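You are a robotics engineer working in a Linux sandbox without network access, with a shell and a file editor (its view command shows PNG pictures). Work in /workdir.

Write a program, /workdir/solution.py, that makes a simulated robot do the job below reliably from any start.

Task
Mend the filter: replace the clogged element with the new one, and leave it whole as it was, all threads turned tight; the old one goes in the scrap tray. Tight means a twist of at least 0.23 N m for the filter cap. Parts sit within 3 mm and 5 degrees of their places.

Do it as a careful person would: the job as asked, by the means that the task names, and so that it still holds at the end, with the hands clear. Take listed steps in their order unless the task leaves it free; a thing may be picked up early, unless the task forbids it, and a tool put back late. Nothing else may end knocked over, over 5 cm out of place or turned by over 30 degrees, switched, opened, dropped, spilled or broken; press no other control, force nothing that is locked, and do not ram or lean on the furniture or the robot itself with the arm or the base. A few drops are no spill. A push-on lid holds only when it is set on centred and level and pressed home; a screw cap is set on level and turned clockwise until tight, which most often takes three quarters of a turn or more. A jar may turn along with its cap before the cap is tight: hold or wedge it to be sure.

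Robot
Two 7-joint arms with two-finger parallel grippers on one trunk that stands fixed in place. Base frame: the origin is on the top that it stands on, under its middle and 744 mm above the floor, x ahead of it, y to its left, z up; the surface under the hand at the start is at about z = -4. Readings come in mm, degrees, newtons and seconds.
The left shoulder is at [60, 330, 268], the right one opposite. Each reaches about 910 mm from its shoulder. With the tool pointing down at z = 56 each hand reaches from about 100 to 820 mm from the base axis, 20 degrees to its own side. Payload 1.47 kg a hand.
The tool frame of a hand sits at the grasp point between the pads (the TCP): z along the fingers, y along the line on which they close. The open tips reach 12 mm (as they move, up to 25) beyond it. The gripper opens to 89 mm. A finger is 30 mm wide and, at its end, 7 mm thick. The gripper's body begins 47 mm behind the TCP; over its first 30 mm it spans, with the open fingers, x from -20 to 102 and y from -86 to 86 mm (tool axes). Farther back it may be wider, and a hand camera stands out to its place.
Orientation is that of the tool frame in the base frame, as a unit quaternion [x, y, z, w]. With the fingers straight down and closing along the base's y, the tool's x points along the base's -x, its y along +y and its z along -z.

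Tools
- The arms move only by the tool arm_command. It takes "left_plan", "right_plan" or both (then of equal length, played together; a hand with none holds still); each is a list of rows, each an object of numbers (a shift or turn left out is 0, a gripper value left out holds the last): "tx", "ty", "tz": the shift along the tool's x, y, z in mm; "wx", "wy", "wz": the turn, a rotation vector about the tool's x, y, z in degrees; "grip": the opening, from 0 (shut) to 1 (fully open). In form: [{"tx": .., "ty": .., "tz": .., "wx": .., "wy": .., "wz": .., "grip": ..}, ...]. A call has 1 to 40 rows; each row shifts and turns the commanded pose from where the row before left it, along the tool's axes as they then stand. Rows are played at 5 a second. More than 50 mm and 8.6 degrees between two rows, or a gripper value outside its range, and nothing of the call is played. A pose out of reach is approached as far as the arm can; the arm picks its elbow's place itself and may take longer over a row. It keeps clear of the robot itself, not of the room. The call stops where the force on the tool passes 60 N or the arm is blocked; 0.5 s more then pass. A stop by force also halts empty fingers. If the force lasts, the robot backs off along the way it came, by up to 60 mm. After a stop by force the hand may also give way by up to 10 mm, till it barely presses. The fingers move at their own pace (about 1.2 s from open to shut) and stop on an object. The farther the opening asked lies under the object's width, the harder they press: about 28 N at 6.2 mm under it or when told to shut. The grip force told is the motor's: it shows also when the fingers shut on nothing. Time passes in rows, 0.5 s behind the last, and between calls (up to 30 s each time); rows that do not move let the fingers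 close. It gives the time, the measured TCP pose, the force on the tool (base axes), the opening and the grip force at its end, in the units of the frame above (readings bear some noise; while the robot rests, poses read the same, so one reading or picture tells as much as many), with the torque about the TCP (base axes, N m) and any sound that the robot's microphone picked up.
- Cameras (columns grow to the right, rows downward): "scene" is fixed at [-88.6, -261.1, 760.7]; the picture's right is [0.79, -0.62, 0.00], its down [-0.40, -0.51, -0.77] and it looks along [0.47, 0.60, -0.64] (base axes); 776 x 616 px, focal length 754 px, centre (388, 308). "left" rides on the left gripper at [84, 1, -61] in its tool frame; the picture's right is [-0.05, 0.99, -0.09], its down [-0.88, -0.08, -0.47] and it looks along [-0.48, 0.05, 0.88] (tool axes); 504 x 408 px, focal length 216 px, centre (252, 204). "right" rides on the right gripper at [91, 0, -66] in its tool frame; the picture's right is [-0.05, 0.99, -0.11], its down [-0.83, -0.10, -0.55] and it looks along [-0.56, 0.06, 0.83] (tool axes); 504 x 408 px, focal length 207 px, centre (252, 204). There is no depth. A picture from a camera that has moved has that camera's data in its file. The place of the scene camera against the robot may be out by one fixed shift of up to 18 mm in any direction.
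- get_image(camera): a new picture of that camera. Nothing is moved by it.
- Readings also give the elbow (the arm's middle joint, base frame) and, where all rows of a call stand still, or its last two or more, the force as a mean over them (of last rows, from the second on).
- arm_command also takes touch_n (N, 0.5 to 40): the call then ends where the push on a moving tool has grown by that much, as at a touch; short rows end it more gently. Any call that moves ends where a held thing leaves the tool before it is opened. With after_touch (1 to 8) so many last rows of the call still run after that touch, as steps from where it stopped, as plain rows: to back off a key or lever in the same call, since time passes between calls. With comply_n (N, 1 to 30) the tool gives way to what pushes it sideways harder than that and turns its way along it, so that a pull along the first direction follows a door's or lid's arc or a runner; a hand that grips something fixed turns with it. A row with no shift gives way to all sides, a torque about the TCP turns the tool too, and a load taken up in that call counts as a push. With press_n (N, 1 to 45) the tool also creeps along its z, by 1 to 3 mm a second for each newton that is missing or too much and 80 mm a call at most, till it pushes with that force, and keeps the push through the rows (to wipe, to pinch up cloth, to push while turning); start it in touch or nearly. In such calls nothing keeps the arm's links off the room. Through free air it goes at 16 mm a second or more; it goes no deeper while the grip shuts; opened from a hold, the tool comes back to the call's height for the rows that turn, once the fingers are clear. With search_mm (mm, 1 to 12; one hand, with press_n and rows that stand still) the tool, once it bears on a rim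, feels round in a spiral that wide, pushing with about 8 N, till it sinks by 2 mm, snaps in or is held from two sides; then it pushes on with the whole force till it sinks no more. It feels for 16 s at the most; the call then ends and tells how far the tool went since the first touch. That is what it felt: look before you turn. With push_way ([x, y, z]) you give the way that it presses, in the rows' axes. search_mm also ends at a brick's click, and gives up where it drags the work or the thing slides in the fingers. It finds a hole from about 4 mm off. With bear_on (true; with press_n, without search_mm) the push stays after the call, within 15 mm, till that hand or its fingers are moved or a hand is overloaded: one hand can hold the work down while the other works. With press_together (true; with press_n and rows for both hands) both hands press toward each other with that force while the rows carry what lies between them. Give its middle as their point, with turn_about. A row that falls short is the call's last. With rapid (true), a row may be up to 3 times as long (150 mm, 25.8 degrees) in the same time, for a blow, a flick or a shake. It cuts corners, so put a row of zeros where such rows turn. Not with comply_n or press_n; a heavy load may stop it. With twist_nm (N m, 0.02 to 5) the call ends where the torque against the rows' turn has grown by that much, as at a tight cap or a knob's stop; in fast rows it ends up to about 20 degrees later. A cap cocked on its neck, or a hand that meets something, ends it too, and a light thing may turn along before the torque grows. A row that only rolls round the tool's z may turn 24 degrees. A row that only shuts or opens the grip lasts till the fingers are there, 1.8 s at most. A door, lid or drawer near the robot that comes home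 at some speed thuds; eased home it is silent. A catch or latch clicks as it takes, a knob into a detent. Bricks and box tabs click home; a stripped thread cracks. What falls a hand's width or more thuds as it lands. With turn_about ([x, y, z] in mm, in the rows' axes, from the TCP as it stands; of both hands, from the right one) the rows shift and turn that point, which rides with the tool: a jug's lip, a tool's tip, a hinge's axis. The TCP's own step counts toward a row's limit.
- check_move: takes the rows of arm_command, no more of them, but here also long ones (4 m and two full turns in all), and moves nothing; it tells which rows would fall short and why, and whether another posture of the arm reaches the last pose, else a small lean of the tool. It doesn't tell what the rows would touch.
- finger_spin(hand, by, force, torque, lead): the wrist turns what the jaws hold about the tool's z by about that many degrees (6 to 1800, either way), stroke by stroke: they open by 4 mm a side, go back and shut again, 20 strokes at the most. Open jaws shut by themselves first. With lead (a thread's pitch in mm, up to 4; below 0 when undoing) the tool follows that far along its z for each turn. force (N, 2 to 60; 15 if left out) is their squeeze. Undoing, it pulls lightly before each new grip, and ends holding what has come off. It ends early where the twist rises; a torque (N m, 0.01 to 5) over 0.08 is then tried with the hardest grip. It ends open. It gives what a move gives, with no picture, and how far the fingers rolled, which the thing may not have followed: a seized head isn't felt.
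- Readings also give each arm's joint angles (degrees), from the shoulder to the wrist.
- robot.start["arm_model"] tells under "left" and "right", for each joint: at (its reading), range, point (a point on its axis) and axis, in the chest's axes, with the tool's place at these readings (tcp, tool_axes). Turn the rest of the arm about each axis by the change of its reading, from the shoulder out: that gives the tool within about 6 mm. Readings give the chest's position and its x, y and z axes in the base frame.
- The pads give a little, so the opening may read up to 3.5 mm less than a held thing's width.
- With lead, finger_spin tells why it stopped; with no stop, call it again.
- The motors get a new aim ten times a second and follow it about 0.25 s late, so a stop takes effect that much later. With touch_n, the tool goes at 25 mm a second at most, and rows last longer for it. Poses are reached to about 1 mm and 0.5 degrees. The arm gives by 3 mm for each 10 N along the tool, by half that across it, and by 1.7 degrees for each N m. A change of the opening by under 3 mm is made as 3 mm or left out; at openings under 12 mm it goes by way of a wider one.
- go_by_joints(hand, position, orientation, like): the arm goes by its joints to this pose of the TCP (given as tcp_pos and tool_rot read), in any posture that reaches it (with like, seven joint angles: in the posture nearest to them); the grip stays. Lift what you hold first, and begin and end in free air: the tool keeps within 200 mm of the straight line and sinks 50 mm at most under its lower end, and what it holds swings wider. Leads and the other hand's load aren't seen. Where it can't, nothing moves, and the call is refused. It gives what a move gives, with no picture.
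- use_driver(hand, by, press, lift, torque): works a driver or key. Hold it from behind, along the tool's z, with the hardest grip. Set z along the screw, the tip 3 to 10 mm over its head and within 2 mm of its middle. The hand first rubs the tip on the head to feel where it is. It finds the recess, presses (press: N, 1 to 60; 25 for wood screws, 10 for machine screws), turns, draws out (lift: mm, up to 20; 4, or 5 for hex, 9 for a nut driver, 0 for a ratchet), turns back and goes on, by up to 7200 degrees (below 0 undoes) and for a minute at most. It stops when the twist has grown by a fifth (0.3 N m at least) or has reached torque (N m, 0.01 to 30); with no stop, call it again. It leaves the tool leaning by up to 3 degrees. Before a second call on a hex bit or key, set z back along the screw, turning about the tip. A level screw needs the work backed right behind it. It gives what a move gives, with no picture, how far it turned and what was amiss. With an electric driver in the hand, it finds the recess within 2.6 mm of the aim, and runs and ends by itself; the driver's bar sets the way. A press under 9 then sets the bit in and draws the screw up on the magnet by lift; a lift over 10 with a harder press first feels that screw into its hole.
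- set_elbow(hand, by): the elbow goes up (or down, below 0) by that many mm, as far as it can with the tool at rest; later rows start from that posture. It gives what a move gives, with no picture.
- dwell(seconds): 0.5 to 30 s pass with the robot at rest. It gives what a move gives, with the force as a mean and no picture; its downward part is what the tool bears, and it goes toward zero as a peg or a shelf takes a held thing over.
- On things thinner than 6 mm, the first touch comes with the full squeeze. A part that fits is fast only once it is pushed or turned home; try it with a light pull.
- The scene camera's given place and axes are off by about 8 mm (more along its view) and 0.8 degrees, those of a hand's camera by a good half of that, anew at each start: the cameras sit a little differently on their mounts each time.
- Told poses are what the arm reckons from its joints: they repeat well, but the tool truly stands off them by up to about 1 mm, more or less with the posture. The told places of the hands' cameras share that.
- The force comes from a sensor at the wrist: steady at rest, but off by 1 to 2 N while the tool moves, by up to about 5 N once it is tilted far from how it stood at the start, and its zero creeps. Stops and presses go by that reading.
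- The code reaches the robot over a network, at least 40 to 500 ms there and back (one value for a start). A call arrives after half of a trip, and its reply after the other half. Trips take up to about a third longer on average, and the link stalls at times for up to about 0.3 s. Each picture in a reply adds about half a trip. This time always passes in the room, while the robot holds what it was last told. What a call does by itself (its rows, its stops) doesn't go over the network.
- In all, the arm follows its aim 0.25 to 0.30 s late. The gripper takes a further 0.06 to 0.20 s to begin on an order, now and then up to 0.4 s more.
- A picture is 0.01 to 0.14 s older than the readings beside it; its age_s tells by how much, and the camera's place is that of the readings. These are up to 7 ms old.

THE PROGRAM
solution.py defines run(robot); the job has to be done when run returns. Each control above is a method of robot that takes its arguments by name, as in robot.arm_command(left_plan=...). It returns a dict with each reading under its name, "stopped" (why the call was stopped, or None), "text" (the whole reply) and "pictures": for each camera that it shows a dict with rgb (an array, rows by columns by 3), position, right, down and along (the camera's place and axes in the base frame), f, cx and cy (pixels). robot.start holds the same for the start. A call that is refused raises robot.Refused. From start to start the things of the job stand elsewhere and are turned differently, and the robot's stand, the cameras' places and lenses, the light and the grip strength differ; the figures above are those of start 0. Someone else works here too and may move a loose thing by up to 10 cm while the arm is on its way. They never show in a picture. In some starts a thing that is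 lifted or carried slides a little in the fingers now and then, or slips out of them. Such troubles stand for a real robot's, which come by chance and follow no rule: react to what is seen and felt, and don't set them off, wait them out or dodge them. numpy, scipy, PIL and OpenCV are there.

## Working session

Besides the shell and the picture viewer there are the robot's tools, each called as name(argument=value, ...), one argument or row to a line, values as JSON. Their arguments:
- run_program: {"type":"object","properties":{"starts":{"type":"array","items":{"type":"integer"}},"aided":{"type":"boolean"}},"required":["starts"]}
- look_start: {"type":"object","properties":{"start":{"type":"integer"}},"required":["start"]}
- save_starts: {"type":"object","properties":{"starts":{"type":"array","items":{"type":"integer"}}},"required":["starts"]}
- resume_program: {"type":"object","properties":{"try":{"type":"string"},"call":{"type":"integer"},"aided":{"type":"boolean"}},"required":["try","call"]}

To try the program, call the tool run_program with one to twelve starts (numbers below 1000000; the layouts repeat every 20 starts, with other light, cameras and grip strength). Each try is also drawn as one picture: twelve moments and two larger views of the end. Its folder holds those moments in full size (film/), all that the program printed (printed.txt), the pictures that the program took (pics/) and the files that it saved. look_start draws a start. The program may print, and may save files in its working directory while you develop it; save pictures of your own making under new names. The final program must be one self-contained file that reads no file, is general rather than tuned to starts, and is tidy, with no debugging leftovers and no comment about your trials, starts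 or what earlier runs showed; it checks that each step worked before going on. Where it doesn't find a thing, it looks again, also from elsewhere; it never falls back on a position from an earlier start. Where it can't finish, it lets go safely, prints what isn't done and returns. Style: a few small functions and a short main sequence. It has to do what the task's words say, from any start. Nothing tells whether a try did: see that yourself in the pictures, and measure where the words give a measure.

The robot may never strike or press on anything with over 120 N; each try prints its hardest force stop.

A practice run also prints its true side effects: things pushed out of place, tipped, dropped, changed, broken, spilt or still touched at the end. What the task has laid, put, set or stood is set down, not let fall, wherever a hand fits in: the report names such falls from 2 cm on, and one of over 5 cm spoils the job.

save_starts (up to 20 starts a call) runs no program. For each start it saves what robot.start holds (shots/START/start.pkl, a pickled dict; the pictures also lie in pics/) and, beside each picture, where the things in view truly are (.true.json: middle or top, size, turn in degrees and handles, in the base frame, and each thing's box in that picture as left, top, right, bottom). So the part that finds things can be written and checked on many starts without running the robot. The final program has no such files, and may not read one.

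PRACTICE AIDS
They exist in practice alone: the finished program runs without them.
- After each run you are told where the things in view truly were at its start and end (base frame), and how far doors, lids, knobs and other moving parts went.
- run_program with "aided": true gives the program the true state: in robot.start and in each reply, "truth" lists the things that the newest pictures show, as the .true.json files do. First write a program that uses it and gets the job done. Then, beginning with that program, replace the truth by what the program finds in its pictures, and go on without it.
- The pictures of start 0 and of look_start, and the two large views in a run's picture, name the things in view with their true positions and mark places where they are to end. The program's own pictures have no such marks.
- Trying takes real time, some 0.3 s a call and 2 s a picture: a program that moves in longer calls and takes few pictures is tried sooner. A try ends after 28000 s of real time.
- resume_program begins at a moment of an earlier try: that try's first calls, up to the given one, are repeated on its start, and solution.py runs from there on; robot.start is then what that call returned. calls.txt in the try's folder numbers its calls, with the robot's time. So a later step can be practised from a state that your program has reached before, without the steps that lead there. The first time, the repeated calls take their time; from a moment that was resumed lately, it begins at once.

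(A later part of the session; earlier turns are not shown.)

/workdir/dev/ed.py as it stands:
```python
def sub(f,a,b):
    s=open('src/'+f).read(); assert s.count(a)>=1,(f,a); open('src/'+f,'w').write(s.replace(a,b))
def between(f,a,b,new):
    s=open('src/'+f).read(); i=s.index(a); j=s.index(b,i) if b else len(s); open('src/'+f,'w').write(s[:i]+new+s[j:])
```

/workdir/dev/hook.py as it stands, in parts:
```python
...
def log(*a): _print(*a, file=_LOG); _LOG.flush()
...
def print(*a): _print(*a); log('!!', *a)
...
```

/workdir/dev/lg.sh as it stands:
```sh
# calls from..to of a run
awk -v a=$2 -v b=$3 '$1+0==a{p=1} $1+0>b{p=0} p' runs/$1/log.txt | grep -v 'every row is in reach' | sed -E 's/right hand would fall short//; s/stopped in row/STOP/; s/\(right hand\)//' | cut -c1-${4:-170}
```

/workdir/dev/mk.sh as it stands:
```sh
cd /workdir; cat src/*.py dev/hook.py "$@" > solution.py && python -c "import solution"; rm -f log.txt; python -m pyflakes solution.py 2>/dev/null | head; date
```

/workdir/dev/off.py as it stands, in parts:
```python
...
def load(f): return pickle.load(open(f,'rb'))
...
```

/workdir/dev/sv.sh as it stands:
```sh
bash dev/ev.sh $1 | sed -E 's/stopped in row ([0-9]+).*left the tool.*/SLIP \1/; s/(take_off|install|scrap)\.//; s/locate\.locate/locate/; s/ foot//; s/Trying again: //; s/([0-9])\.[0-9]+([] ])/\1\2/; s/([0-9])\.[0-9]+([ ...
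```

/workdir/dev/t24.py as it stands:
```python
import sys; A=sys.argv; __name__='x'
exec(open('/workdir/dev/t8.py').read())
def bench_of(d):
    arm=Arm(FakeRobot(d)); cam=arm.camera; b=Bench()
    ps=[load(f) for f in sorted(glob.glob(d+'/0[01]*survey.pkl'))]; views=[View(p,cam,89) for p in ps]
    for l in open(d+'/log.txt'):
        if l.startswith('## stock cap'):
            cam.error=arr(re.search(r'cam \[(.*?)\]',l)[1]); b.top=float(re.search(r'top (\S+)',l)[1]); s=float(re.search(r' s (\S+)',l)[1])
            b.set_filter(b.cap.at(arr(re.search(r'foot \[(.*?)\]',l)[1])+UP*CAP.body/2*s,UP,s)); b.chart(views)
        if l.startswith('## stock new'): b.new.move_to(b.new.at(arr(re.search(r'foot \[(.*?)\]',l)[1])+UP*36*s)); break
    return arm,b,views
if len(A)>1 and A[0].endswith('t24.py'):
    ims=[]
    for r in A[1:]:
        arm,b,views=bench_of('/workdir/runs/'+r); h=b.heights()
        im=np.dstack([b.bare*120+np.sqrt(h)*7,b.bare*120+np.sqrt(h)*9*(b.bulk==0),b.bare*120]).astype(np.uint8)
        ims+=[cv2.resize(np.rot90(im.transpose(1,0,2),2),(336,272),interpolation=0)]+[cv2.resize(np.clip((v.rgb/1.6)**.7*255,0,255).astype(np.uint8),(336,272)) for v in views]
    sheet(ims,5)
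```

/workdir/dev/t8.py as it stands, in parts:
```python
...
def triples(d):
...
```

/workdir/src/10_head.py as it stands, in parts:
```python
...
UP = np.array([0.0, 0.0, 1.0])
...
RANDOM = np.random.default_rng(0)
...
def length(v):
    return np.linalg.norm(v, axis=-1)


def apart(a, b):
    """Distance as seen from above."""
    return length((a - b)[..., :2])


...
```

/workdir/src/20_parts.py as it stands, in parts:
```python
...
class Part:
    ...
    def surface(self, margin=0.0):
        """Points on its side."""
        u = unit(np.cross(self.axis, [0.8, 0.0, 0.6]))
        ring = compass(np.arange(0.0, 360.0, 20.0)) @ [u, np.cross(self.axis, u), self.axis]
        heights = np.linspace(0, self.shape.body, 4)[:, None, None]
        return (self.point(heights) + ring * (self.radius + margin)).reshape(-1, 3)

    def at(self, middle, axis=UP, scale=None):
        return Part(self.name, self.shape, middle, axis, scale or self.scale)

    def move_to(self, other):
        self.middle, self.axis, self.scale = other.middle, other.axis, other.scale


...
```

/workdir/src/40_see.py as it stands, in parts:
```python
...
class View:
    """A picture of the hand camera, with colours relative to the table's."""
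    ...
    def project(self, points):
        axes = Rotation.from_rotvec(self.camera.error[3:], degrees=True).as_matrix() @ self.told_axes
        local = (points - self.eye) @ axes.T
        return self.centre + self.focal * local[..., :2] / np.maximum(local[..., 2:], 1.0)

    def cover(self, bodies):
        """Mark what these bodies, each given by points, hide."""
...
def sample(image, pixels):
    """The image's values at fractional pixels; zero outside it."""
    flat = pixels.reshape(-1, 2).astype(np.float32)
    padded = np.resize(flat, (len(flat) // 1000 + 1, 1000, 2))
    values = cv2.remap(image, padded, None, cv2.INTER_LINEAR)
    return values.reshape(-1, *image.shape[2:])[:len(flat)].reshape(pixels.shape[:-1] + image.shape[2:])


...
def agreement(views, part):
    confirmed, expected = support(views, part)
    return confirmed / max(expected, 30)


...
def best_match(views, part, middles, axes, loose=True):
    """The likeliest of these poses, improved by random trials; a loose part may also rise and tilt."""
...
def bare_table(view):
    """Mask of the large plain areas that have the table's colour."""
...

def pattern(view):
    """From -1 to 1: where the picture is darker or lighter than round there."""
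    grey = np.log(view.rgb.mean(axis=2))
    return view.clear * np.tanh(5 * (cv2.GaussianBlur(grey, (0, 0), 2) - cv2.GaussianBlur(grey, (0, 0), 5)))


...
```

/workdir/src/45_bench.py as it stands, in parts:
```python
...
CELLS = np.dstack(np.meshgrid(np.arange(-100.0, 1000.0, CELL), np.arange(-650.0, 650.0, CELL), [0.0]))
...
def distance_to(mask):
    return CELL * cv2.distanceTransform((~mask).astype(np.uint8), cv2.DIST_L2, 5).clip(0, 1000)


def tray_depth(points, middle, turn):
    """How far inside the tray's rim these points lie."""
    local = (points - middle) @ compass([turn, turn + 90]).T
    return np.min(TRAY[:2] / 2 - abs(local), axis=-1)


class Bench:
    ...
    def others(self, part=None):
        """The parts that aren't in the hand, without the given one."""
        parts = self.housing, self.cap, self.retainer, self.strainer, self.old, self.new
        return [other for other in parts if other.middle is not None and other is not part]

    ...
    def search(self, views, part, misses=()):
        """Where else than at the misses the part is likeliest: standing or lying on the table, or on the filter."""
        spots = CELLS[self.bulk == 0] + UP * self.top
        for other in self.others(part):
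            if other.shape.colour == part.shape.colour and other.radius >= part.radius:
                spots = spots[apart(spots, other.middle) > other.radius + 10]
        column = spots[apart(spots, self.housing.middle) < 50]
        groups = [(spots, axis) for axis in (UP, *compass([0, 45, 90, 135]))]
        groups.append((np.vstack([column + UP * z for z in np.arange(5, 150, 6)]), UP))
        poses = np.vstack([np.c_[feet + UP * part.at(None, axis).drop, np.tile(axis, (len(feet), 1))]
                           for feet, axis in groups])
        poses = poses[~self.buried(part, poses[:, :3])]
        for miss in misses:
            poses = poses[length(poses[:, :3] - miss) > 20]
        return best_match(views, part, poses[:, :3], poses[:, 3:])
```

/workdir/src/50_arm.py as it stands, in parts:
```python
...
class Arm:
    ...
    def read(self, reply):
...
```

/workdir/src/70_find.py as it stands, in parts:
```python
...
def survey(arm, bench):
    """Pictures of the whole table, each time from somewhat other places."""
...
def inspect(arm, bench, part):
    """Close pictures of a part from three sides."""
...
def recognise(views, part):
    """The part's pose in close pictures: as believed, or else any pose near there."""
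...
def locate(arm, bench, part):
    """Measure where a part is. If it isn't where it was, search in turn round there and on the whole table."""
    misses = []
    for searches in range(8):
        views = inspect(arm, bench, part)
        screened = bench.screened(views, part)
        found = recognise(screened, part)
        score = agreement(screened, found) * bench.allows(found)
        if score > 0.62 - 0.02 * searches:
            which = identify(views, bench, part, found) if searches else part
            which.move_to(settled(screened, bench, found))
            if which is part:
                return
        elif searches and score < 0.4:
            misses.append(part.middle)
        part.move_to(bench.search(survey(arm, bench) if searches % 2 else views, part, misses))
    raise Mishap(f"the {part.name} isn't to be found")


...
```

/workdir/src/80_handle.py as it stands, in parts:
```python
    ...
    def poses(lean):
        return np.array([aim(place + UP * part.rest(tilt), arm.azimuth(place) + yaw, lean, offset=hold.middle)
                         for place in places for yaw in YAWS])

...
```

View /workdir/pics/t.png

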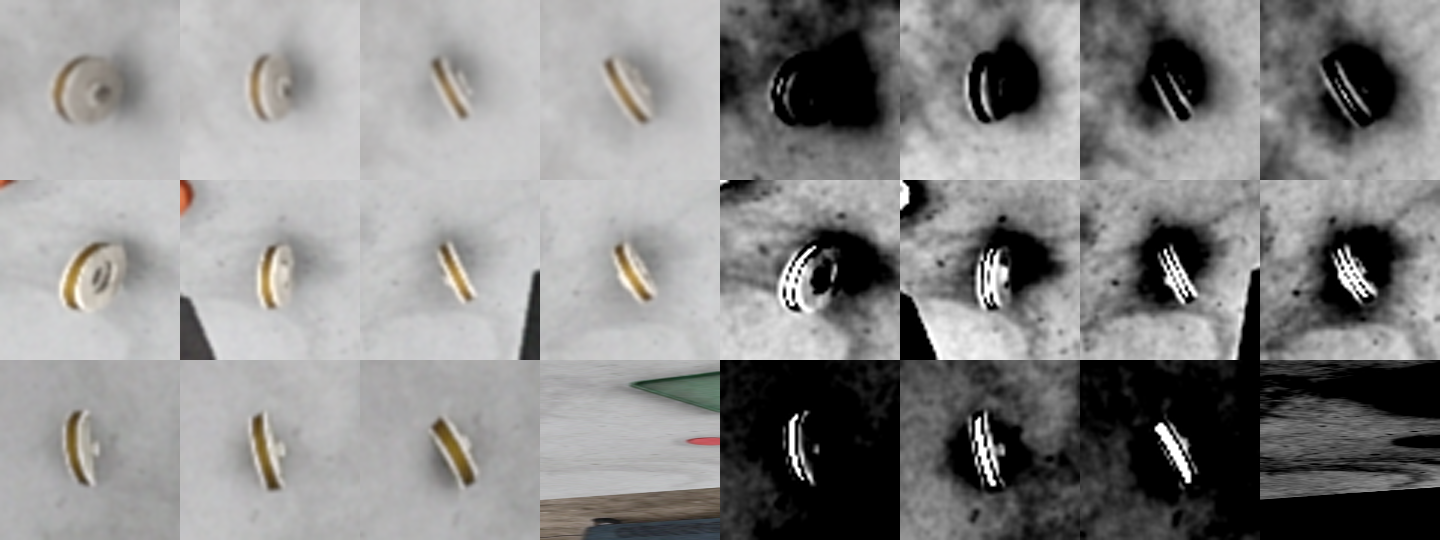

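```bash
cd /workdir && cat > dev/t33.py <<'EOF'
import sys; A0=sys.argv; sys.argv=['x']
exec(open('/workdir/dev/t24.py').read())
def stray(self, views, part, misses=()):
    spots = CELLS[distance_to(~self.charted) > 12] + UP * (self.top + 0.6*part.radius)
    views = [copy(view).cover(other.surface(8) for other in self.others(part)) for view in views]
    votes = sum(sample(cv2.blur(view.clear * (1 - 2 * bare_table(view)), (9, 9)), view.project(spots)) for view in views)
    k=votes.argmax(); far=apart(spots,spots[k])>60
    return part.at(spots[k]), votes[k], votes[far].max(), spots[far][votes[far].argmax()]
NM={'cap':'filter cap','retainer':'retainer','strainer':'strainer','clogged element':'clogged element','new element':'new element'}
for d in sorted(glob.glob('/workdir/runs/'+A0[1])):
    fs=sorted(glob.glob(d+'/*locate.survey.pkl'))
    if not fs: continue
    arm,b,_=bench_of(d); b.charted=b.bare.copy(); L=open(d+'/log.txt').read().split('\n'); seen=set()
    for i in range(0,len(fs)-3,4):
        ps=[load(f) for f in fs[i:i+4]]; views=[View(p,arm.camera,89) for p in ps]; n=int(fs[i].split('/')[-1].split('_')[0])
        j=[k for k,l in enumerate(L) if l.startswith(f'{n} ')][0]
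        name=[re.search(r'locate (.*?) foot',l)[1] for l in L[:j] if l.startswith('## agree') and 'locate' in l][-1]
        T=ps[-1]['truth']
        for p in (b.cap,b.retainer,b.strainer,b.old,b.new):
            if NM[p.name] in T: p.move_to(p.at(np.array(T[NM[p.name]]['centre'],float)))
        part=[p for p in b.others() if p.name==name][0]; true=part.middle.copy()
        key=(name,)+tuple((true//40).tolist())
        if key in seen: continue
        seen.add(key)
        f,v,v2,w=stray(b,views,part); g=b.search(views,part)
        print(d[-12:],n,name,true,'tilt',T[NM[name]]['tilt'],'stray err %d votes %.1f next %.1f'%(apart(f.middle,true),v,v2),f.middle[:2],w[:2],'| search err %d'%apart(g.middle,true))
EOF
timeout 560 python dev/t33.py '03*'
```

```text
033_start144 225 retainer [ 617. -122.   -1.] tilt 180 stray err 7 votes 4.0 next 4.0 [ 610. -125.] [675.  70.] | search err 3
033_start144 326 strainer [ 556. -130.    1.] tilt 0 stray err 10 votes 4.0 next 4.0 [ 555. -140.] [675.  70.] | search err 0
033_start145 247 clogged element [353. 132.  32.] tilt 180 stray err 387 votes 4.0 next 3.8 [715. 270.] [470. 170.] | search err 3
033_start145 508 strainer [ 357. -137.    3.] tilt 180 stray err 17 votes 4.0 next 3.9 [ 345. -150.] [465. 195.] | search err 1
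033_start145 584 strainer [ 413. -208.   18.] tilt 90 stray err 13 votes 4.0 next 3.9 [ 400. -205.] [680. 210.] | search err 496
033_start146 336 strainer [257.  -8.   7.] tilt 180 stray err 18 votes 4.0 next 3.0 [240. -15.] [170. -40.] | search err 0
033_start146 440 strainer [ 572. -193.   22.] tilt 90 stray err 2 votes 4.0 next 4.0 [ 570. -195.] [155. -30.] | search err 837
033_start149 120 cap [ 405. -444.   33.] tilt 90 stray err 595 votes 4.0 next 4.0 [730.  55.] [735. 115.] | search err 3
034_start140 262 strainer [198. -22. -14.] tilt 78 stray err 578 votes 3.0 next 2.7 [750. 150.] [755.  90.] | search err 319
034_start142 224 strainer [240.  89. 146.] tilt 0 stray err 466 votes 3.6 next 3.2 [695. 190.] [695. 255.] | search err 333
034_start145 383 strainer [2028. 3060. -722.] tilt 90 stray err 3081 votes 3.9 next 3.7 [720. 270.] [685. 200.] | search err 3748
034_start148 724 cap [1192. -724. -692.] tilt 141 stray err 1064 votes 4.0 next 3.3 [810. 270.] [ 670. -425.] | search err 1094
034_start150 324 clogged element [258. -86.  20.] tilt 90 stray err 23 votes 4.0 next 3.9 [ 245. -105.] [285. -60.] | search err 5
```

```bash
cd /workdir && python - <<'EOF'
s=open('dev/t33.py').read()
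a=s.index('def stray'); b=s.index('    k=votes.argmax()')
s=s[:a]+'''def islands(view):
    taken = 1 - bare_table(view)
    return cv2.blur(view.clear * taken, (9, 9)) - 2 * cv2.blur(view.clear * taken, (81, 81))
def stray(self, views, part, misses=()):
    spots = CELLS[(self.bulk == 0) & (tray_depth(CELLS, *self.tray) < -10)] + UP * (self.top + 0.6*part.radius)
    views = [copy(view).cover(other.surface(8) for other in self.others(part)) for view in views]
    votes = sum(sample(islands(view), view.project(spots)) for view in views)
'''+s[b:]
s=s.replace("g=b.search(views,part)","g=f")
open('dev/t33.py','w').write(s)
EOF
timeout 560 python dev/t33.py '03*'
```

```text
033_start144 225 retainer [ 617. -122.   -1.] tilt 180 stray err 12 votes 2.9 next 2.1 [ 605. -125.] [325.  70.] | search err 12
033_start144 326 strainer [ 556. -130.    1.] tilt 0 stray err 12 votes 3.2 next 2.6 [ 545. -125.] [320.  70.] | search err 12
033_start145 247 clogged element [353. 132.  32.] tilt 180 stray err 142 votes 1.9 next 1.3 [365. -10.] [240.  75.] | search err 142
033_start145 508 strainer [ 357. -137.    3.] tilt 180 stray err 232 votes 2.0 next 1.9 [350.  95.] [60.  5.] | search err 232
033_start145 584 strainer [ 413. -208.   18.] tilt 90 stray err 7 votes 3.3 next 2.1 [ 420. -205.] [350.  95.] | search err 7
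033_start146 336 strainer [257.  -8.   7.] tilt 180 stray err 191 votes 2.1 next 1.9 [110. 115.] [225. 155.] | search err 191
033_start146 440 strainer [ 572. -193.   22.] tilt 90 stray err 12 votes 3.3 next 2.1 [ 560. -190.] [230. 155.] | search err 12
033_start149 120 cap [ 405. -444.   33.] tilt 90 stray err 666 votes 1.6 next 1.5 [200. 190.] [305.  85.] | search err 666
034_start140 262 strainer [198. -22. -14.] tilt 78 stray err 3 votes 2.4 next 1.9 [200. -25.] [230. 200.] | search err 3
034_start142 224 strainer [240.  89. 146.] tilt 0 stray err 80 votes 2.1 next 2.0 [295.  30.] [180. 145.] | search err 80
034_start145 383 strainer [2028. 3060. -722.] tilt 90 stray err 3406 votes 2.1 next 2.0 [350.  95.] [240.  80.] | search err 3406
034_start148 724 cap [1192. -724. -692.] tilt 141 stray err 1146 votes 2.6 next 2.3 [355.  60.] [230. -20.] | search err 1146
034_start150 324 clogged element [258. -86.  20.] tilt 90 stray err 510 votes 2.2 next 2.1 [ 605. -460.] [330.  75.] | search err 510
```

```bash
cd /workdir && python - <<'EOF'
exec(open('dev/ed.py').read())
sub('40_see.py','''def pattern(view):''','''def islands(view):
    """Up to 1 where something small lies with bare table round it."""
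    taken = view.clear * (1 - bare_table(view))
    return cv2.blur(taken, (9, 9)) - 2 * cv2.blur(taken, (81, 81))


def pattern(view):''')
sub('45_bench.py','''        return best_match(views, part, poses[:, :3], poses[:, 3:])
''','''        return best_match(views, part, poses[:, :3], poses[:, 3:])

    def search_strays(self, views, part, misses):
        """Where something unknown lies on the open table, of whatever colour."""
        spots = CELLS[(self.bulk == 0) & (apart(CELLS, self.housing.middle) > 100)] + UP * (self.top + 0.8 * part.radius)
        views = [copy(view).cover(other.surface(8) for other in self.others(part)) for view in views]
        votes = sum(sample(islands(view), view.project(spots)) for view in views)
        return part.at(spots[np.argmax(votes - sum(2 * (apart(spots, miss) < 30) for miss in misses))])
''')
sub('70_find.py','''        part.move_to(bench.search(survey(arm, bench) if searches % 2 else views, part, misses))
''','''        search = bench.search_strays if searches % 4 == 3 else bench.search
        part.move_to(search(survey(arm, bench) if searches % 2 else views, part, misses))
''')
sub('45_bench.py','length(poses[:, :3] - miss) > 20','length(poses[:, :3] - miss) > 30')
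EOF
cat dev/t8.py; grep -H "agree.*locate strainer" runs/03[34]*/log.txt | awk -F', ' '$NF+0>60 && $NF+0<120' | grep "A 0.[6-9]" | cut -c1-200
```

```text
# flip margins on recorded inspect triples
exec(open('/workdir/dev/off.py').read())
import re
USE_LOG=False
SH={'cap':CAP,'retainer':RETAINER,'strainer':STRAINER,'clogged element':ELEMENT,'new element':ELEMENT}
def arr(s): return np.array(s.split(),float)
def triples(d):
    cam=camera_of(d); fs=sorted(glob.glob(d+'/*.pkl'),key=lambda f:int(f.split('/')[-1].split('_')[0])); View(load(fs[0]),cam,89); pend=[]; b=Bench()
    byn={int(f.split('/')[-1].split('_')[0]):f for f in fs}
    for l in open(d+'/log.txt'):
        if l.startswith('## stock cap'):
            cam.error=arr(re.search(r'cam \[(.*?)\]',l)[1]); b.top=float(re.search(r'top (\S+)',l)[1]); s=float(re.search(r' s (\S+)',l)[1])
            b.housing.move_to(b.housing.at(np.r_[arr(re.search(r'foot \[(.*?)\]',l)[1])[:2],b.top+36*s],UP,s))
        if 'inspect PIC' in l: pend.append(int(l.split()[0]))
        m=re.match(r'## agree \S*locate (.*) foot \[(.*?)\]',l)
        if m:
            if any(n not in byn for n in pend): return
            ps=[load(byn[n]) for n in pend]; n=pend[0]; pend=[]
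            o=[o for k,o in ps[-1]['truth'].items() if m[1] in k][0]
            part=Part(m[1],SH[m[1]],None,UP,s); part.middle=np.array(o['centre'],float)-UP*(part.shape.height-part.shape.body)*s/2*np.cos(np.radians(o['tilt']))
            o=dict(o,foot=arr(m[2]),A=float(re.search(r' A (\S+)',l)[1]),seen_tilt=float(re.search(r'tilt (\S+)',l)[1]))
            if USE_LOG and (o['A']<.6 or apart(o['foot'],part.middle)>60): part.middle=o['foot']+UP*part.half*np.cos(np.radians(o['seen_tilt']))
            yield n,b,part,o,b.screened([View(p,cam,p['width']) for p in ps],part)
if __name__=='__main__':
  for d in sorted(glob.glob('/workdir/runs/'+sys.argv[1]+'*')):
    for n,b,part,o,views in triples(d):
        if 5<o['tilt']<175: continue
        r=[refine(views,part.at(part.middle,s*UP)) for s in (1,-1)]
        print(d[-7:],n,part.name,o['tilt'],np.round([np.dot(support(views,p),[1,-.35]) for p in r]),np.array([agreement(views,p) for p in r]))
runs/033_start145/log.txt:## agree install.locate strainer foot [ 412.52 -216.36   19.49] tilt 90.3 s 0.959 A 0.67 | true ([413.0, -208.0], [-9.0, 45.0], 90)
runs/033_start146/log.txt:## agree take_off.locate strainer foot [ 571.9  -184.76   22.3 ] tilt 90.0 s 1.018 A 0.68 | true ([572.0, -193.0], [-8.0, 52.0], 90)
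runs/034_start140/log.txt:## agree take_off.locate strainer foot [269.58 316.17  -8.69] tilt 87.8 s 0.939 A 0.64 | true ([192.0, -11.0], [-46.0, 18.0], 78)
runs/034_start142/log.txt:## agree take_off.locate strainer foot [ 518.47 -440.11   19.74] tilt 90.4 s 1.049 A 0.68 | true ([512.0, -447.0], [-17.0, 54.0], 90)
```

```bash
cd /workdir && cat > dev/t34.py <<'EOF'
import sys,time; __name__='x'
exec(open('/workdir/dev/t8.py').read())
for r in ('033_start145','033_start146','034_start142'):
    for n,b,part,o,views in triples('/workdir/runs/'+r):
        if part.name=='strainer' and 60<o['tilt']<120 and o['A']>.6:
            c=np.array(o['centre'],float)
            for k in range(4):
                g=part.at(np.r_[c[:2]+RANDOM.normal(0,8,2),b.top+.8*part.radius]); t=time.time()
                f=recognise(views,g); print(r,n,(g.middle-c).round(),'->',(f.middle-c).round(1),f.axis,agreement(views,f).round(2),'%.0fs'%(time.time()-t))
EOF
timeout 570 python dev/t34.py
```

```text
033_start145 564 [ 1. -1. -5.] -> [-0.8 -2.7  1.3] [-0.06  1.   -0.02] 0.64 4s
033_start145 564 [ 6.  3. -5.] -> [-0.8 -2.7  1.3] [-0.07  1.   -0.02] 0.65 4s
033_start145 564 [ 6. 10. -5.] -> [-0.8 -2.7  1.3] [-0.06  1.   -0.02] 0.64 5s
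033_start145 564 [ 3. -5. -5.] -> [-0.8 -2.7  1.5] [-0.06  1.   -0.01] 0.66 4s
033_start146 418 [-4.  5. -5.] -> [-0.   2.1  0.3] [ 0.01 -1.   -0.  ] 0.68 4s
033_start146 418 [14. 10. -5.] -> [-0.   2.1  0.3] [ 0.01 -1.   -0.  ] 0.68 4s
033_start146 418 [-8.  6. -5.] -> [-0.   2.1  0.3] [ 0.01 -1.   -0.  ] 0.68 4s
033_start146 418 [-2. -3. -5.] -> [-0.   2.1  0.3] [ 0.01 -1.   -0.  ] 0.68 4s
034_start142 262 [ 6.  6. -5.] -> [-0.1 -2.   1. ] [ 0.69  0.7  -0.18] 0.55 4s
034_start142 262 [ 2.  4. -5.] -> [-0.1 -2.   0.9] [ 0.69  0.71 -0.18] 0.56 4s
034_start142 262 [ 4.  4. -5.] -> [2.1 2.4 0.7] [-0.7  -0.71 -0.01] 0.68 4s
034_start142 262 [-10.  12.  -5.] -> [2.1 2.4 0.7] [-0.7  -0.71 -0.01] 0.68 5s
```

```bash
cd /workdir && grep -E "pick.close_on t|CHECK right|met something|leant" runs/034_start171/log.txt | sed -E 's/right hand would fall short//; s/stopped in row/STOP/; s/\(right hand\).*//' | cut -c1-170 | tail -62; ls runs/034_start171/*inspect* | tail -3
```

```text
128 take_off.pick.close_on t 222.1 [534.4, 24.1, 164.4] F [0.2, 0.5, -0.3] Tz 0.0 w 54.7 0.1 j [40, 26, -4, 92, 2, 61, -1]  
129 take_off.pick.close_on t 224.5 [534.0, 23.9, 146.0] F [0.1, 0.7, -0.1] Tz 0.0 w 54.7 0.0 j [39, 28, -3, 94, 2, 59, -1]  
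158 take_off.pick.close_on t 276.4 [549.8, -29.0, 125.7] F [0.2, -0.3, 0.4] Tz 0.01 w 47.1 0.2 j [6, 30, 16, 100, 31, 59, -146] STOP 7 
!! Trying again: the hand met something on its way to the retainer
175 take_off.pick.close_on t 307.8 [549.5, -29.4, 125.2] F [0.1, -0.6, 1.3] Tz 0.02 w 47.1 0.0 j [7, 30, 15, 100, 32, 58, -147] STOP 8 
!! Trying again: the hand met something on its way to the retainer
193 take_off.pick.close_on t 335.6 [547.3, -28.0, 127.4] F [-0.4, 0.4, 1.1] Tz 0.02 w 47.5 0.6 j [32, 26, -12, 103, 43, 59, 28] STOP 7 
!! Trying again: the hand met something on its way to the retainer
210 take_off.pick.close_on t 360.3 [567.9, -32.1, 107.6] F [0.6, -0.5, 0.7] Tz 0.0 w 47.1 0.1 j [7, 83, 24, 22, 29, 116, -121] STOP 8 
!! Trying again: the hand met something on its way to the retainer
227 take_off.pick.close_on t 387.9 [552.5, -20.7, 136.7] F [0.6, -0.4, 1.0] Tz 0.02 w 47.1 0.0 j [28, 37, -6, 81, 25, 78, 50] STOP 5 
!! Trying again: the hand met something on its way to the retainer
245 take_off.pick.close_on t 416.3 [549.6, -29.1, 125.5] F [0.4, 0.3, 0.0] Tz 0.05 w 47.5 0.4 j [-4, 32, 29, 100, 24, 56, -142] STOP 7 
!! Trying again: the hand met something on its way to the retainer
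262 take_off.pick.close_on t 448.0 [567.1, -32.5, 107.6] F [0.3, -0.1, 0.5] Tz 0.02 w 46.7 0.1 j [1, 84, 50, 28, 5, 112, -116] STOP 7 
!! Trying again: the hand met something on its way to the retainer
281 take_off.pick.close_on t 482.6 [547.1, -29.1, 126.8] F [-0.1, -0.1, 0.7] Tz 0.01 w 47.5 0.5 j [39, 27, -20, 102, 47, 61, 26] STOP 7 
!! Trying again: the hand met something on its way to the retainer
299 take_off.pick.close_on t 511.3 [547.8, -30.0, 125.2] F [0.2, -0.4, 0.4] Tz 0.02 w 46.7 0.2 j [10, 29, 12, 100, 34, 60, -148] STOP 7 
!! Trying again: the hand met something on its way to the retainer
316 take_off.pick.close_on t 537.8 [552.2, -22.0, 136.3] F [0.6, -0.6, 0.7] Tz -0.02 w 47.1 0.1 j [36, 37, -17, 81, 32, 79, 46] STOP 5 
!! Trying again: the hand met something on its way to the retainer
    raise Mishap(f"the hand met something on its way to the {part.name}")
<run_path>.Mishap: the hand met something on its way to the retainer
runs/034_start171/306_take_off.locate.inspect.pkl
runs/034_start171/309_take_off.locate.inspect.pkl
runs/034_start171/312_take_off.locate.inspect.pkl
```

```bash
cd /workdir && python - <<'EOF'
import pickle,cv2,numpy as np
ims=[pickle.load(open(f'runs/034_start171/{n}_take_off.locate.inspect.pkl','rb'))['rgb'] for n in (306,309,312)]
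cv2.imwrite('pics/t.png',np.hstack(ims)[:,:,::-1])
EOF
```

```text
(no output)
```

View /workdir/pics/t.png

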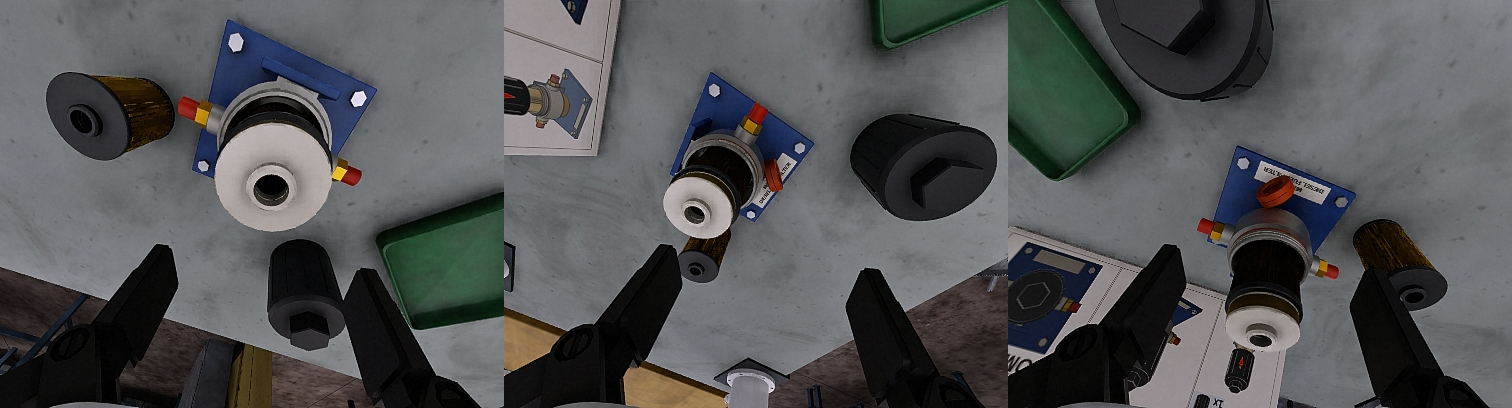

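```bash
cd /workdir && timeout 280 python dev/smoke.py 1 2>&1 | tail -4; awk 'length>120{print FILENAME": "FNR}' src/*.py; rm -rf bak/src6; cp -r src bak/src6; bash dev/mk.sh
```

```text
Trying again: the new element isn't to be found
Trying again: the new element isn't to be found
Not done: fit the new element; refit the strainer; refit the retainer; set the cap on; screw the cap tight
2639 calls
src/45_bench.py: 180
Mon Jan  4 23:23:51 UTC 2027
```

run_program(
  starts=[302,303,306,307,311,312,313,314,315,316,318,319],
  aided=true,
)

```text
start 302: the program ran to its end; ended at 812 s after 407 calls; force stops 0; side effects: none; picture: runs/035_start302/film.png
truly, at the start (base frame, mm): new element middle [248.0, 217.0, 35.0], turned -62.0 degrees; filter cap middle [240.0, 89.0, 114.0], turned 160.0 degrees; diesel scrap top [170.0, -172.0, -2.0], turned -129.0 degrees; leaflet middle [549.0, -45.0, 122.0], turned -79.0 degrees
truly, at the end (base frame, mm): new element middle [240.0, 89.0, 79.0], turned -67.0 degrees; filter cap middle [240.0, 89.0, 112.0], turned -24.0 degrees; clogged element middle [171.0, -174.0, 39.0], turned -107.0 degrees; diesel scrap top [170.0, -172.0, -2.0], turned -129.0 degrees; leaflet middle [549.0, -45.0, 122.0], turned -79.0 degrees; scrap tray middle [170.0, -172.0, 6.0], turned -129.0 degrees
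The filter is mended.

start 303: the program ran to its end; ended at 699 s after 404 calls; force stops 0; side effects: none; picture: runs/035_start303/film.png
truly, at the start (base frame, mm): new element middle [204.0, 47.0, 33.0], turned 153.0 degrees; filter cap middle [318.0, -91.0, 113.0], turned -129.0 degrees; diesel scrap top [164.0, -174.0, -5.0], turned -53.0 degrees; leaflet middle [545.0, -92.0, 120.0], turned -107.0 degrees
truly, at the end (base frame, mm): new element middle [318.0, -91.0, 77.0], turned 126.0 degrees; filter cap middle [318.0, -91.0, 110.0], turned 9.0 degrees; clogged element middle [166.0, -175.0, 36.0], turned -175.0 degrees; diesel scrap top [165.0, -173.0, -5.0], turned -53.0 degrees; leaflet middle [545.0, -92.0, 120.0], turned -107.0 degrees; scrap tray middle [165.0, -173.0, 3.0], turned -53.0 degrees
Trying again: stopped in row 18 (right hand): the held thing left the tool; the commanded pose is now the measured one
The filter is mended.

start 306: the program ran to its end; ended at 780 s after 412 calls; force stops 0; side effects: none; picture: runs/035_start306/film.png
truly, at the start (base frame, mm): new element middle [233.0, 207.0, 38.0], turned 95.0 degrees; filter cap middle [178.0, 78.0, 112.0], turned -75.0 degrees; diesel scrap top [151.0, -142.0, 2.0], turned -101.0 degrees; leaflet middle [439.0, 210.0, 134.0], turned -76.0 degrees
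truly, at the end (base frame, mm): new element middle [178.0, 79.0, 81.0], turned 97.0 degrees; filter cap middle [178.0, 78.0, 112.0], turned -59.0 degrees; clogged element middle [150.0, -144.0, 41.0], turned -85.0 degrees; diesel scrap top [151.0, -142.0, 2.0], turned -101.0 degrees; leaflet middle [439.0, 210.0, 134.0], turned -76.0 degrees; scrap tray middle [151.0, -142.0, 10.0], turned -101.0 degrees
The filter is mended.

start 307: the program ran to its end; ended at 836 s after 438 calls; force stops 0; side effects: none; picture: runs/035_start307/film.png
truly, at the start (base frame, mm): new element middle [291.0, 237.0, 36.0], turned -55.0 degrees; filter cap middle [293.0, 33.0, 113.0], turned -93.0 degrees; diesel scrap top [175.0, -171.0, 0.0], turned -69.0 degrees; leaflet middle [506.0, 109.0, 132.0], turned -91.0 degrees; scrap tray middle [175.0, -171.0, 8.0], turned -69.0 degrees
truly, at the end (base frame, mm): new element middle [294.0, 33.0, 80.0], turned -60.0 degrees; filter cap middle [293.0, 33.0, 113.0], turned -133.0 degrees; clogged element middle [175.0, -170.0, 40.0], turned -95.0 degrees; diesel scrap top [175.0, -171.0, 0.0], turned -69.0 degrees; leaflet middle [506.0, 109.0, 132.0], turned -91.0 degrees; scrap tray middle [175.0, -171.0, 8.0], turned -69.0 degrees
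Trying again: stopped in row 8 (right hand): the held thing left the tool; the commanded pose is now the measured one
The filter is mended.

start 311: the program ran to its end; ended at 1394 s after 1092 calls; force stops 0; side effects: none; picture: runs/035_start311/film.png
truly, at the start (base frame, mm): new element middle [418.0, -11.0, 33.0], turned 7.0 degrees; filter cap middle [535.0, 25.0, 107.0], turned 111.0 degrees; diesel scrap top [798.0, -21.0, -1.0], turned -35.0 degrees; leaflet middle [631.0, 284.0, 129.0], turned 5.0 degrees
truly, at the end (base frame, mm): new element middle [418.0, -11.0, 33.0], turned 7.0 degrees; strainer middle [500.0, -150.0, 4.0], turned 34.0 degrees; retainer middle [380.0, 90.0, 2.0], turned 95.0 degrees; filter cap middle [640.0, -109.0, 44.0], turned 91.0 degrees; clogged element middle [320.0, -10.0, 33.0], turned -9.0 degrees; diesel scrap top [798.0, -21.0, -1.0], turned -35.0 degrees
Trying again: there is no pose in reach
Trying again: there is no pose in reach
Trying again: there is no pose in reach
Trying again: there is no pose in reach
Trying again: there is no pose in reach
Trying again: there is no pose in reach
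Trying again: there is no pose in reach
Trying again: stopped in row 7 (right hand): the held thing left the tool; the commanded pose is now the measured one
Trying again: stopped in row 15 (right hand): the held thing left the tool; the commanded pose is now the measured one
Trying again: there is no pose in reach
Trying again: there is no pose in reach
Trying again: there is no pose in reach
Trying again: there is no pose in reach
Trying again: there is no pose in reach
Trying again: there is no pose in reach
Trying again: there is no pose in reach
Not done: put the clogged element in the scrap tray; fit the new element; refit the strainer; refit the retainer; set the cap on; screw the cap tight

start 312: the program ran to its end; ended at 752 s after 454 calls; force stops 0; side effects: none; picture: runs/035_start312/film.png
truly, at the start (base frame, mm): new element middle [237.0, 343.0, 30.0], turned 118.0 degrees; filter cap middle [250.0, 160.0, 99.0], turned -79.0 degrees; diesel scrap top [140.0, 42.0, -3.0], turned -77.0 degrees; leaflet middle [526.0, 207.0, 133.0], turned -64.0 degrees
truly, at the end (base frame, mm): new element middle [250.0, 160.0, 69.0], turned -122.0 degrees; filter cap middle [250.0, 160.0, 99.0], turned -177.0 degrees; clogged element middle [140.0, 41.0, 34.0], turned -115.0 degrees; diesel scrap top [140.0, 43.0, -3.0], turned -77.0 degrees; scrap tray middle [140.0, 43.0, 5.0], turned -77.0 degrees; leaflet middle [526.0, 207.0, 133.0], turned -64.0 degrees
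Trying again: stopped in row 7 (right hand): the held thing left the tool; the commanded pose is now the measured one
The filter is mended.

start 313: the program ran to its end; ended at 683 s after 415 calls; force stops 0; side effects: none; picture: runs/035_start313/film.png
truly, at the start (base frame, mm): new element middle [178.0, 124.0, 38.0], turned 15.0 degrees; filter cap middle [243.0, 20.0, 113.0], turned 31.0 degrees; diesel scrap top [118.0, -168.0, 3.0], turned -94.0 degrees; leaflet middle [523.0, 116.0, 130.0], turned -107.0 degrees
truly, at the end (base frame, mm): new element middle [243.0, 20.0, 80.0], turned -28.0 degrees; filter cap middle [243.0, 20.0, 112.0], turned 164.0 degrees; clogged element middle [120.0, -150.0, 42.0], turned -79.0 degrees; leaflet middle [523.0, 116.0, 130.0], turned -107.0 degrees; scrap tray middle [118.0, -168.0, 12.0], turned -94.0 degrees
The filter is mended.

start 314: the program ran to its end; ended at 982 s after 584 calls; force stops 0; side effects: none; picture: runs/035_start314/film.png
truly, at the start (base frame, mm): new element middle [318.0, 288.0, 40.0], turned -122.0 degrees; filter cap middle [277.0, 172.0, 117.0], turned -85.0 degrees; leaflet middle [577.0, 207.0, 140.0], turned -80.0 degrees; scrap tray middle [145.0, -18.0, 11.0], turned -85.0 degrees
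truly, at the end (base frame, mm): new element middle [277.0, 173.0, 84.0], turned -1.0 degrees; filter cap middle [277.0, 172.0, 117.0], turned -179.0 degrees; clogged element middle [145.0, -19.0, 44.0], turned -137.0 degrees; diesel scrap top [146.0, -18.0, 3.0], turned -85.0 degrees; scrap tray middle [146.0, -18.0, 11.0], turned -85.0 degrees; leaflet middle [577.0, 207.0, 140.0], turned -80.0 degrees
Trying again: the new element isn't between the fingers
Trying again: the new element slid in the fingers
Trying again: the new element slid in the fingers
The filter is mended.

start 315: the program ran to its end; ended at 720 s after 423 calls; force stops 0; side effects: none; picture: runs/035_start315/film.png
truly, at the start (base frame, mm): new element middle [255.0, 356.0, 28.0], turned -51.0 degrees; filter cap middle [278.0, 147.0, 98.0], turned 122.0 degrees; diesel scrap top [375.0, -18.0, -4.0], turned -80.0 degrees; leaflet middle [580.0, 102.0, 116.0], turned -92.0 degrees; scrap tray middle [375.0, -18.0, 4.0], turned -80.0 degrees
truly, at the end (base frame, mm): new element middle [278.0, 148.0, 67.0], turned -29.0 degrees; filter cap middle [278.0, 147.0, 96.0], turned -19.0 degrees; clogged element middle [375.0, -20.0, 32.0], turned -93.0 degrees; diesel scrap top [375.0, -18.0, -4.0], turned -80.0 degrees; scrap tray middle [375.0, -18.0, 4.0], turned -80.0 degrees; leaflet middle [580.0, 102.0, 116.0], turned -92.0 degrees
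The filter is mended.

start 316: the program ran to its end; ended at 711 s after 432 calls; force stops 0; side effects: none; picture: runs/035_start316/film.png
truly, at the start (base frame, mm): new element middle [215.0, 207.0, 30.0], turned 122.0 degrees; filter cap middle [286.0, 90.0, 101.0], turned -99.0 degrees; diesel scrap top [247.0, -99.0, -2.0], turned -34.0 degrees; leaflet middle [517.0, 30.0, 123.0], turned -71.0 degrees; scrap tray middle [247.0, -99.0, 6.0], turned -34.0 degrees
truly, at the end (base frame, mm): filter cap middle [286.0, 90.0, 98.0], turned 39.0 degrees; clogged element middle [246.0, -101.0, 34.0], turned -85.0 degrees; diesel scrap top [247.0, -99.0, -2.0], turned -34.0 degrees; leaflet middle [517.0, 30.0, 123.0], turned -71.0 degrees; scrap tray middle [247.0, -99.0, 6.0], turned -34.0 degrees
Trying again: stopped in row 6 (right hand): the held thing left the tool; the commanded pose is now the measured one
The filter is mended.

start 318: the program ran to its end; ended at 848 s after 488 calls; force stops 0; side effects: none; picture: runs/035_start318/film.png
truly, at the start (base frame, mm): new element middle [326.0, 181.0, 31.0], turned 92.0 degrees; filter cap middle [305.0, 7.0, 100.0], turned 86.0 degrees; diesel scrap top [164.0, -145.0, 0.0], turned -96.0 degrees; leaflet middle [536.0, -101.0, 131.0], turned -105.0 degrees; scrap tray middle [164.0, -145.0, 8.0], turned -96.0 degrees
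truly, at the end (base frame, mm): new element middle [306.0, 7.0, 70.0], turned 84.0 degrees; filter cap middle [305.0, 7.0, 98.0], turned -77.0 degrees; clogged element middle [165.0, -144.0, 35.0], turned -86.0 degrees; diesel scrap top [164.0, -145.0, 0.0], turned -96.0 degrees; leaflet middle [536.0, -101.0, 131.0], turned -105.0 degrees; scrap tray middle [164.0, -145.0, 8.0], turned -96.0 degrees
Trying again: the strainer isn't between the fingers
The filter is mended.

start 319: the program ran to its end; ended at 746 s after 408 calls; force stops 0; side effects: none; picture: runs/035_start319/film.png
truly, at the start (base frame, mm): new element middle [326.0, 162.0, 36.0], turned -47.0 degrees; filter cap middle [320.0, 36.0, 111.0], turned -105.0 degrees; diesel scrap top [226.0, -161.0, 1.0], turned -81.0 degrees; scrap tray middle [226.0, -161.0, 10.0], turned -81.0 degrees; leaflet middle [638.0, 37.0, 124.0], turned -106.0 degrees
truly, at the end (base frame, mm): new element middle [320.0, 35.0, 79.0], turned -54.0 degrees; filter cap middle [320.0, 36.0, 111.0], turned -87.0 degrees; clogged element middle [224.0, -165.0, 40.0], turned -114.0 degrees; diesel scrap top [226.0, -161.0, 1.0], turned -81.0 degrees; scrap tray middle [226.0, -161.0, 10.0], turned -81.0 degrees; leaflet middle [638.0, 37.0, 124.0], turned -106.0 degrees
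The filter is mended.
```

```bash
cd /workdir && grep -n "no pose in reach" runs/035_start311/log.txt | head -2; awk '/located clogged/{p=1} p' runs/035_start311/log.txt | head -60 | sed -E 's/right hand would fall short//; s/\(1 is at the shoulder\)//' | cut -c1-190
```

```text
258:!! Trying again: there is no pose in reach
322:!! Trying again: there is no pose in reach
## located clogged element foot [534.7   24.54  37.51] tilt 0.0 s 0.987 | true ([534.0, 25.0], [37.0, 113.0], 0)
196 pick.approach.reaches CHECK every row is in reach
197 scrap.pick.approach t 369.4 [534.8, 24.5, 127.9] F [0.4, 0.2, -0.2] Tz 0.0 w 88.8 0.1 j [25, 30, 14, 94, -8, 57, 5]  
198 pick.close_on.grip t 370.9 [534.8, 24.4, 127.9] F [0.6, 0.2, 0.0] Tz 0.01 w 72.8 0.1 j [25, 30, 14, 94, -8, 57, 5]  
199 scrap.pick.close_on t 372.4 [534.9, 24.8, 121.4] F [0.2, 0.1, 0.1] Tz 0.0 w 72.8 0.1 j [25, 30, 14, 94, -9, 56, 5]  
200 scrap.pick.close_on t 374.9 [534.4, 24.8, 103.5] F [0.0, 0.0, -0.1] Tz 0.0 w 72.8 0.0 j [25, 32, 14, 96, -9, 54, 6]  
201 close_on.grips.grip t 377.1 [534.9, 24.8, 103.5] F [0.4, 0.2, 0.0] Tz 0.0 w 53.6 27.2 j [25, 32, 14, 96, -9, 54, 6]  
202 carry_to.approach.reaches CHECK : row 6, 7, 8 (row 6: the arm is stretched; short by 32.0 mm and 2.0 degrees; no clear posture reaches the last pose from here)
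203 carry_to.approach.reaches CHECK : row 6, 7, 8 (row 6: the arm is stretched; short by 32.0 mm and 0.0 degrees; no clear posture reaches the last pose from here)
204 carry_to.approach.reaches CHECK : row 6, 7, 8 (row 6: the arm is stretched; short by 32.0 mm and 2.0 degrees; no clear posture reaches the last pose from here)
205 carry_to.approach.reaches CHECK : row 6, 7, 8 (row 6: the arm is stretched; short by 32.0 mm and 5.0 degrees; no clear posture reaches the last pose from here)
206 carry_to.approach.reaches CHECK : row 6, 7, 8 (row 6: the arm is stretched; short by 32.0 mm and 7.0 degrees; no clear posture reaches the last pose from here)
207 carry_to.approach.reaches CHECK : row 6, 7, 8 (row 6: the arm is stretched; short by 32.0 mm and 5.0 degrees; no clear posture reaches the last pose from here)
208 carry_to.approach.reaches CHECK : row 6, 7, 8 (row 6: the arm is stretched; short by 32.0 mm and 7.0 degrees; no clear posture reaches the last pose from here)
209 carry_to.approach.reaches CHECK : row 6, 7, 8 (row 6: the arm is stretched; short by 31.0 mm and 10.0 degrees; no clear posture reaches the last pose from here)
210 carry_to.approach.reaches CHECK : row 7, 8, 9 (row 7: the arm is stretched; short by 31.0 mm and 11.0 degrees; no clear posture reaches the last pose from here)
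211 carry_to.approach.reaches CHECK : row 6, 7, 8 (row 6: the arm is stretched; short by 32.0 mm and 9.0 degrees; no clear posture reaches the last pose from here)
212 carry_to.approach.reaches CHECK : row 6, 7, 8 (row 6: the arm is stretched; short by 32.0 mm and 10.0 degrees; no clear posture reaches the last pose from here)
213 carry_to.approach.reaches CHECK : row 7, 8, 9, 10 (row 7: the arm is stretched; short by 6.0 mm and 2.0 degrees; no clear posture reaches the last pose from here)
214 carry_to.approach.reaches CHECK : row 7, 8, 9 (row 7: the arm is stretched; short by 36.0 mm and 14.0 degrees; no clear posture reaches the last pose from here)
215 carry_to.approach.reaches CHECK : row 7, 8, 9, 10 (row 7: the arm is stretched; short by 7.0 mm and 3.0 degrees; no clear posture reaches the last pose from here)
216 carry_to.approach.reaches CHECK : row 7, 8, 9, 10 (row 7: the arm is stretched; short by 7.0 mm and 3.0 degrees; no clear posture reaches the last pose from here)
217 carry_to.approach.reaches CHECK : row 7, 8, 9, 10 (row 7: the arm is stretched; short by 7.0 mm and 3.0 degrees; no clear posture reaches the last pose from here)
218 carry_to.approach.recentre t 387.7 [309.5, -20.6, 349.6] F [0.4, -0.1, -1.1] Tz 0.0 w 53.6 26.8 j [27, -17, 20, 113, 6, 83, -5]  
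219 approach.recentre.unwind t 389.3 [310.0, -19.5, 349.6] F [0.4, 0.1, -1.0] Tz 0.0 w 53.6 26.8 j [49, -16, 1, 113, 0, 82, 0]  
220 carry_to.approach.reaches CHECK : row 6, 7, 8, 9 (row 6: the arm is stretched; short by 76.0 mm and 4.0 degrees; no clear posture reaches the last pose from here)
221 carry_to.approach.reaches CHECK : row 6, 7, 8, 9 (row 6: the arm is stretched; short by 76.0 mm and 2.0 degrees; no clear posture reaches the last pose from here)
222 carry_to.approach.reaches CHECK : row 6, 7, 8, 9 (row 6: the arm is stretched; short by 76.0 mm and 0.0 degrees; no clear posture reaches the last pose from here)
223 carry_to.approach.reaches CHECK : row 6, 7, 8, 9 (row 6: the arm is stretched; short by 76.0 mm and 8.0 degrees; no clear posture reaches the last pose from here)
224 carry_to.approach.reaches CHECK : row 6, 7, 8, 9 (row 6: the arm is stretched; short by 76.0 mm and 10.0 degrees; no clear posture reaches the last pose from here)
225 carry_to.approach.reaches CHECK : row 6, 7, 8, 9 (row 6: the arm is stretched; short by 76.0 mm and 4.0 degrees; no clear posture reaches the last pose from here)
226 carry_to.approach.reaches CHECK : row 6, 7, 8, 9 (row 6: the arm is stretched; short by 76.0 mm and 6.0 degrees; no clear posture reaches the last pose from here)
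227 carry_to.approach.reaches CHECK : row 6, 7, 8, 9 (row 6: the arm is stretched; short by 75.0 mm and 14.0 degrees; no clear posture reaches the last pose from here)
228 carry_to.approach.reaches CHECK : row 6, 7, 8, 9 (row 6: the arm is stretched; short by 75.0 mm and 16.0 degrees; no clear posture reaches the last pose from here)
229 carry_to.approach.reaches CHECK : row 6, 7, 8, 9 (row 6: the arm is stretched; short by 76.0 mm and 9.0 degrees; no clear posture reaches the last pose from here)
230 carry_to.approach.reaches CHECK : row 6, 7, 8, 9 (row 6: the arm is stretched; short by 76.0 mm and 10.0 degrees; no clear posture reaches the last pose from here)
231 carry_to.approach.reaches CHECK : row 6, 7, 8, 9 (row 6: the arm is stretched; short by 76.0 mm and 18.0 degrees; no clear posture reaches the last pose from here)
232 carry_to.approach.reaches CHECK : row 6, 7, 8, 9 (row 6: the arm is stretched; short by 76.0 mm and 12.0 degrees; no clear posture reaches the last pose from here)
233 carry_to.approach.reaches CHECK : row 6, 7, 8, 9 (row 6: the arm is stretched; short by 75.0 mm and 20.0 degrees; no clear posture reaches the last pose from here)
234 carry_to.approach.reaches CHECK : row 6, 7, 8, 9 (row 6: the arm is stretched; short by 76.0 mm and 14.0 degrees; no clear posture reaches the last pose from here)
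235 carry_to.approach.reaches CHECK : row 7, 8, 9, 10 (row 7: the arm is stretched; short by 76.0 mm and 22.0 degrees; no clear posture reaches the last pose from here)
!! Trying again: there is no pose in reach
236 regain.holds.grip t 396.2 [310.0, -19.5, 349.9] F [0.4, 0.2, -0.8] Tz 0.0 w 53.6 26.8 j [49, -16, 2, 113, 0, 82, 0]  
237 set_aside.approach.reaches CHECK every row is in reach
238 scrap.set_aside.approach t 400.0 [320.6, -10.3, 106.5] F [0.7, 0.2, -0.9] Tz -0.01 w 53.6 26.7 j [46, 0, 5, 139, -1, 41, 15]  
239 check_hold.holds.grip t 401.1 [320.7, -10.4, 106.8] F [0.7, 0.3, -0.8] Tz -0.01 w 53.6 26.8 j [46, 0, 5, 139, -1, 41, 15]  
240 scrap.set_aside.check_hold PIC
241 set_aside.set_down.lower t 404.9 [320.6, -10.3, 81.6] F [0.4, 0.4, -1.2] Tz 0.0 w 53.6 26.3 j [46, 3, 5, 140, 0, 36, 15]  
242 set_aside.set_down.lower t 410.8 [320.7, -9.8, 61.5] F [0.5, 0.1, 0.5] Tz 0.0 w 53.6 26.4 j [46, 6, 5, 141, 0, 33, 15] stopped in row 25 (right hand): the force on the tool change 
## lower 0.06 [0.44 0.02 0.06]
243 set_down.release.grip t 412.3 [320.8, -9.8, 61.4] F [0.6, 0.3, 0.3] Tz 0.0 w 67.7 0.0 j [46, 6, 5, 141, 0, 33, 15]  
244 set_aside.set_down.release t 414.4 [319.9, -10.1, 101.5] F [0.4, 0.3, -0.2] Tz 0.0 w 67.7 0.0 j [46, 1, 5, 139, 0, 40, 15]  
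245 inspect.approach.reaches CHECK every row is in reach
246 locate.inspect.approach t 416.3 [319.7, -10.3, 135.8] F [0.5, 0.4, 0.1] Tz 0.0 w 67.7 0.1 j [45, -4, 5, 137, 1, 46, 14]  
247 locate.inspect.approach t 420.2 [320.7, -9.7, 146.7] F [0.2, 0.3, -0.2] Tz -0.01 w 67.7 0.1 j [40, -4, 10, 136, 1, 48, 120]  
248 locate.inspect.grip t 421.7 [320.5, -9.9, 146.6] F [0.4, 0.1, -0.2] Tz 0.0 w 88.8 0.0 j [40, -4, 10, 136, 1, 48, 119]  
249 scrap.locate.inspect PIC
250 inspect.approach.reaches CHECK every row is in reach
251 locate.inspect.approach t 426.9 [320.6, -9.5, 146.1] F [0.3, 0.3, -0.1] Tz 0.0 w 88.8 0.2 j [43, -4, 8, 136, 1, 48, -1]  
252 scrap.locate.inspect PIC
```

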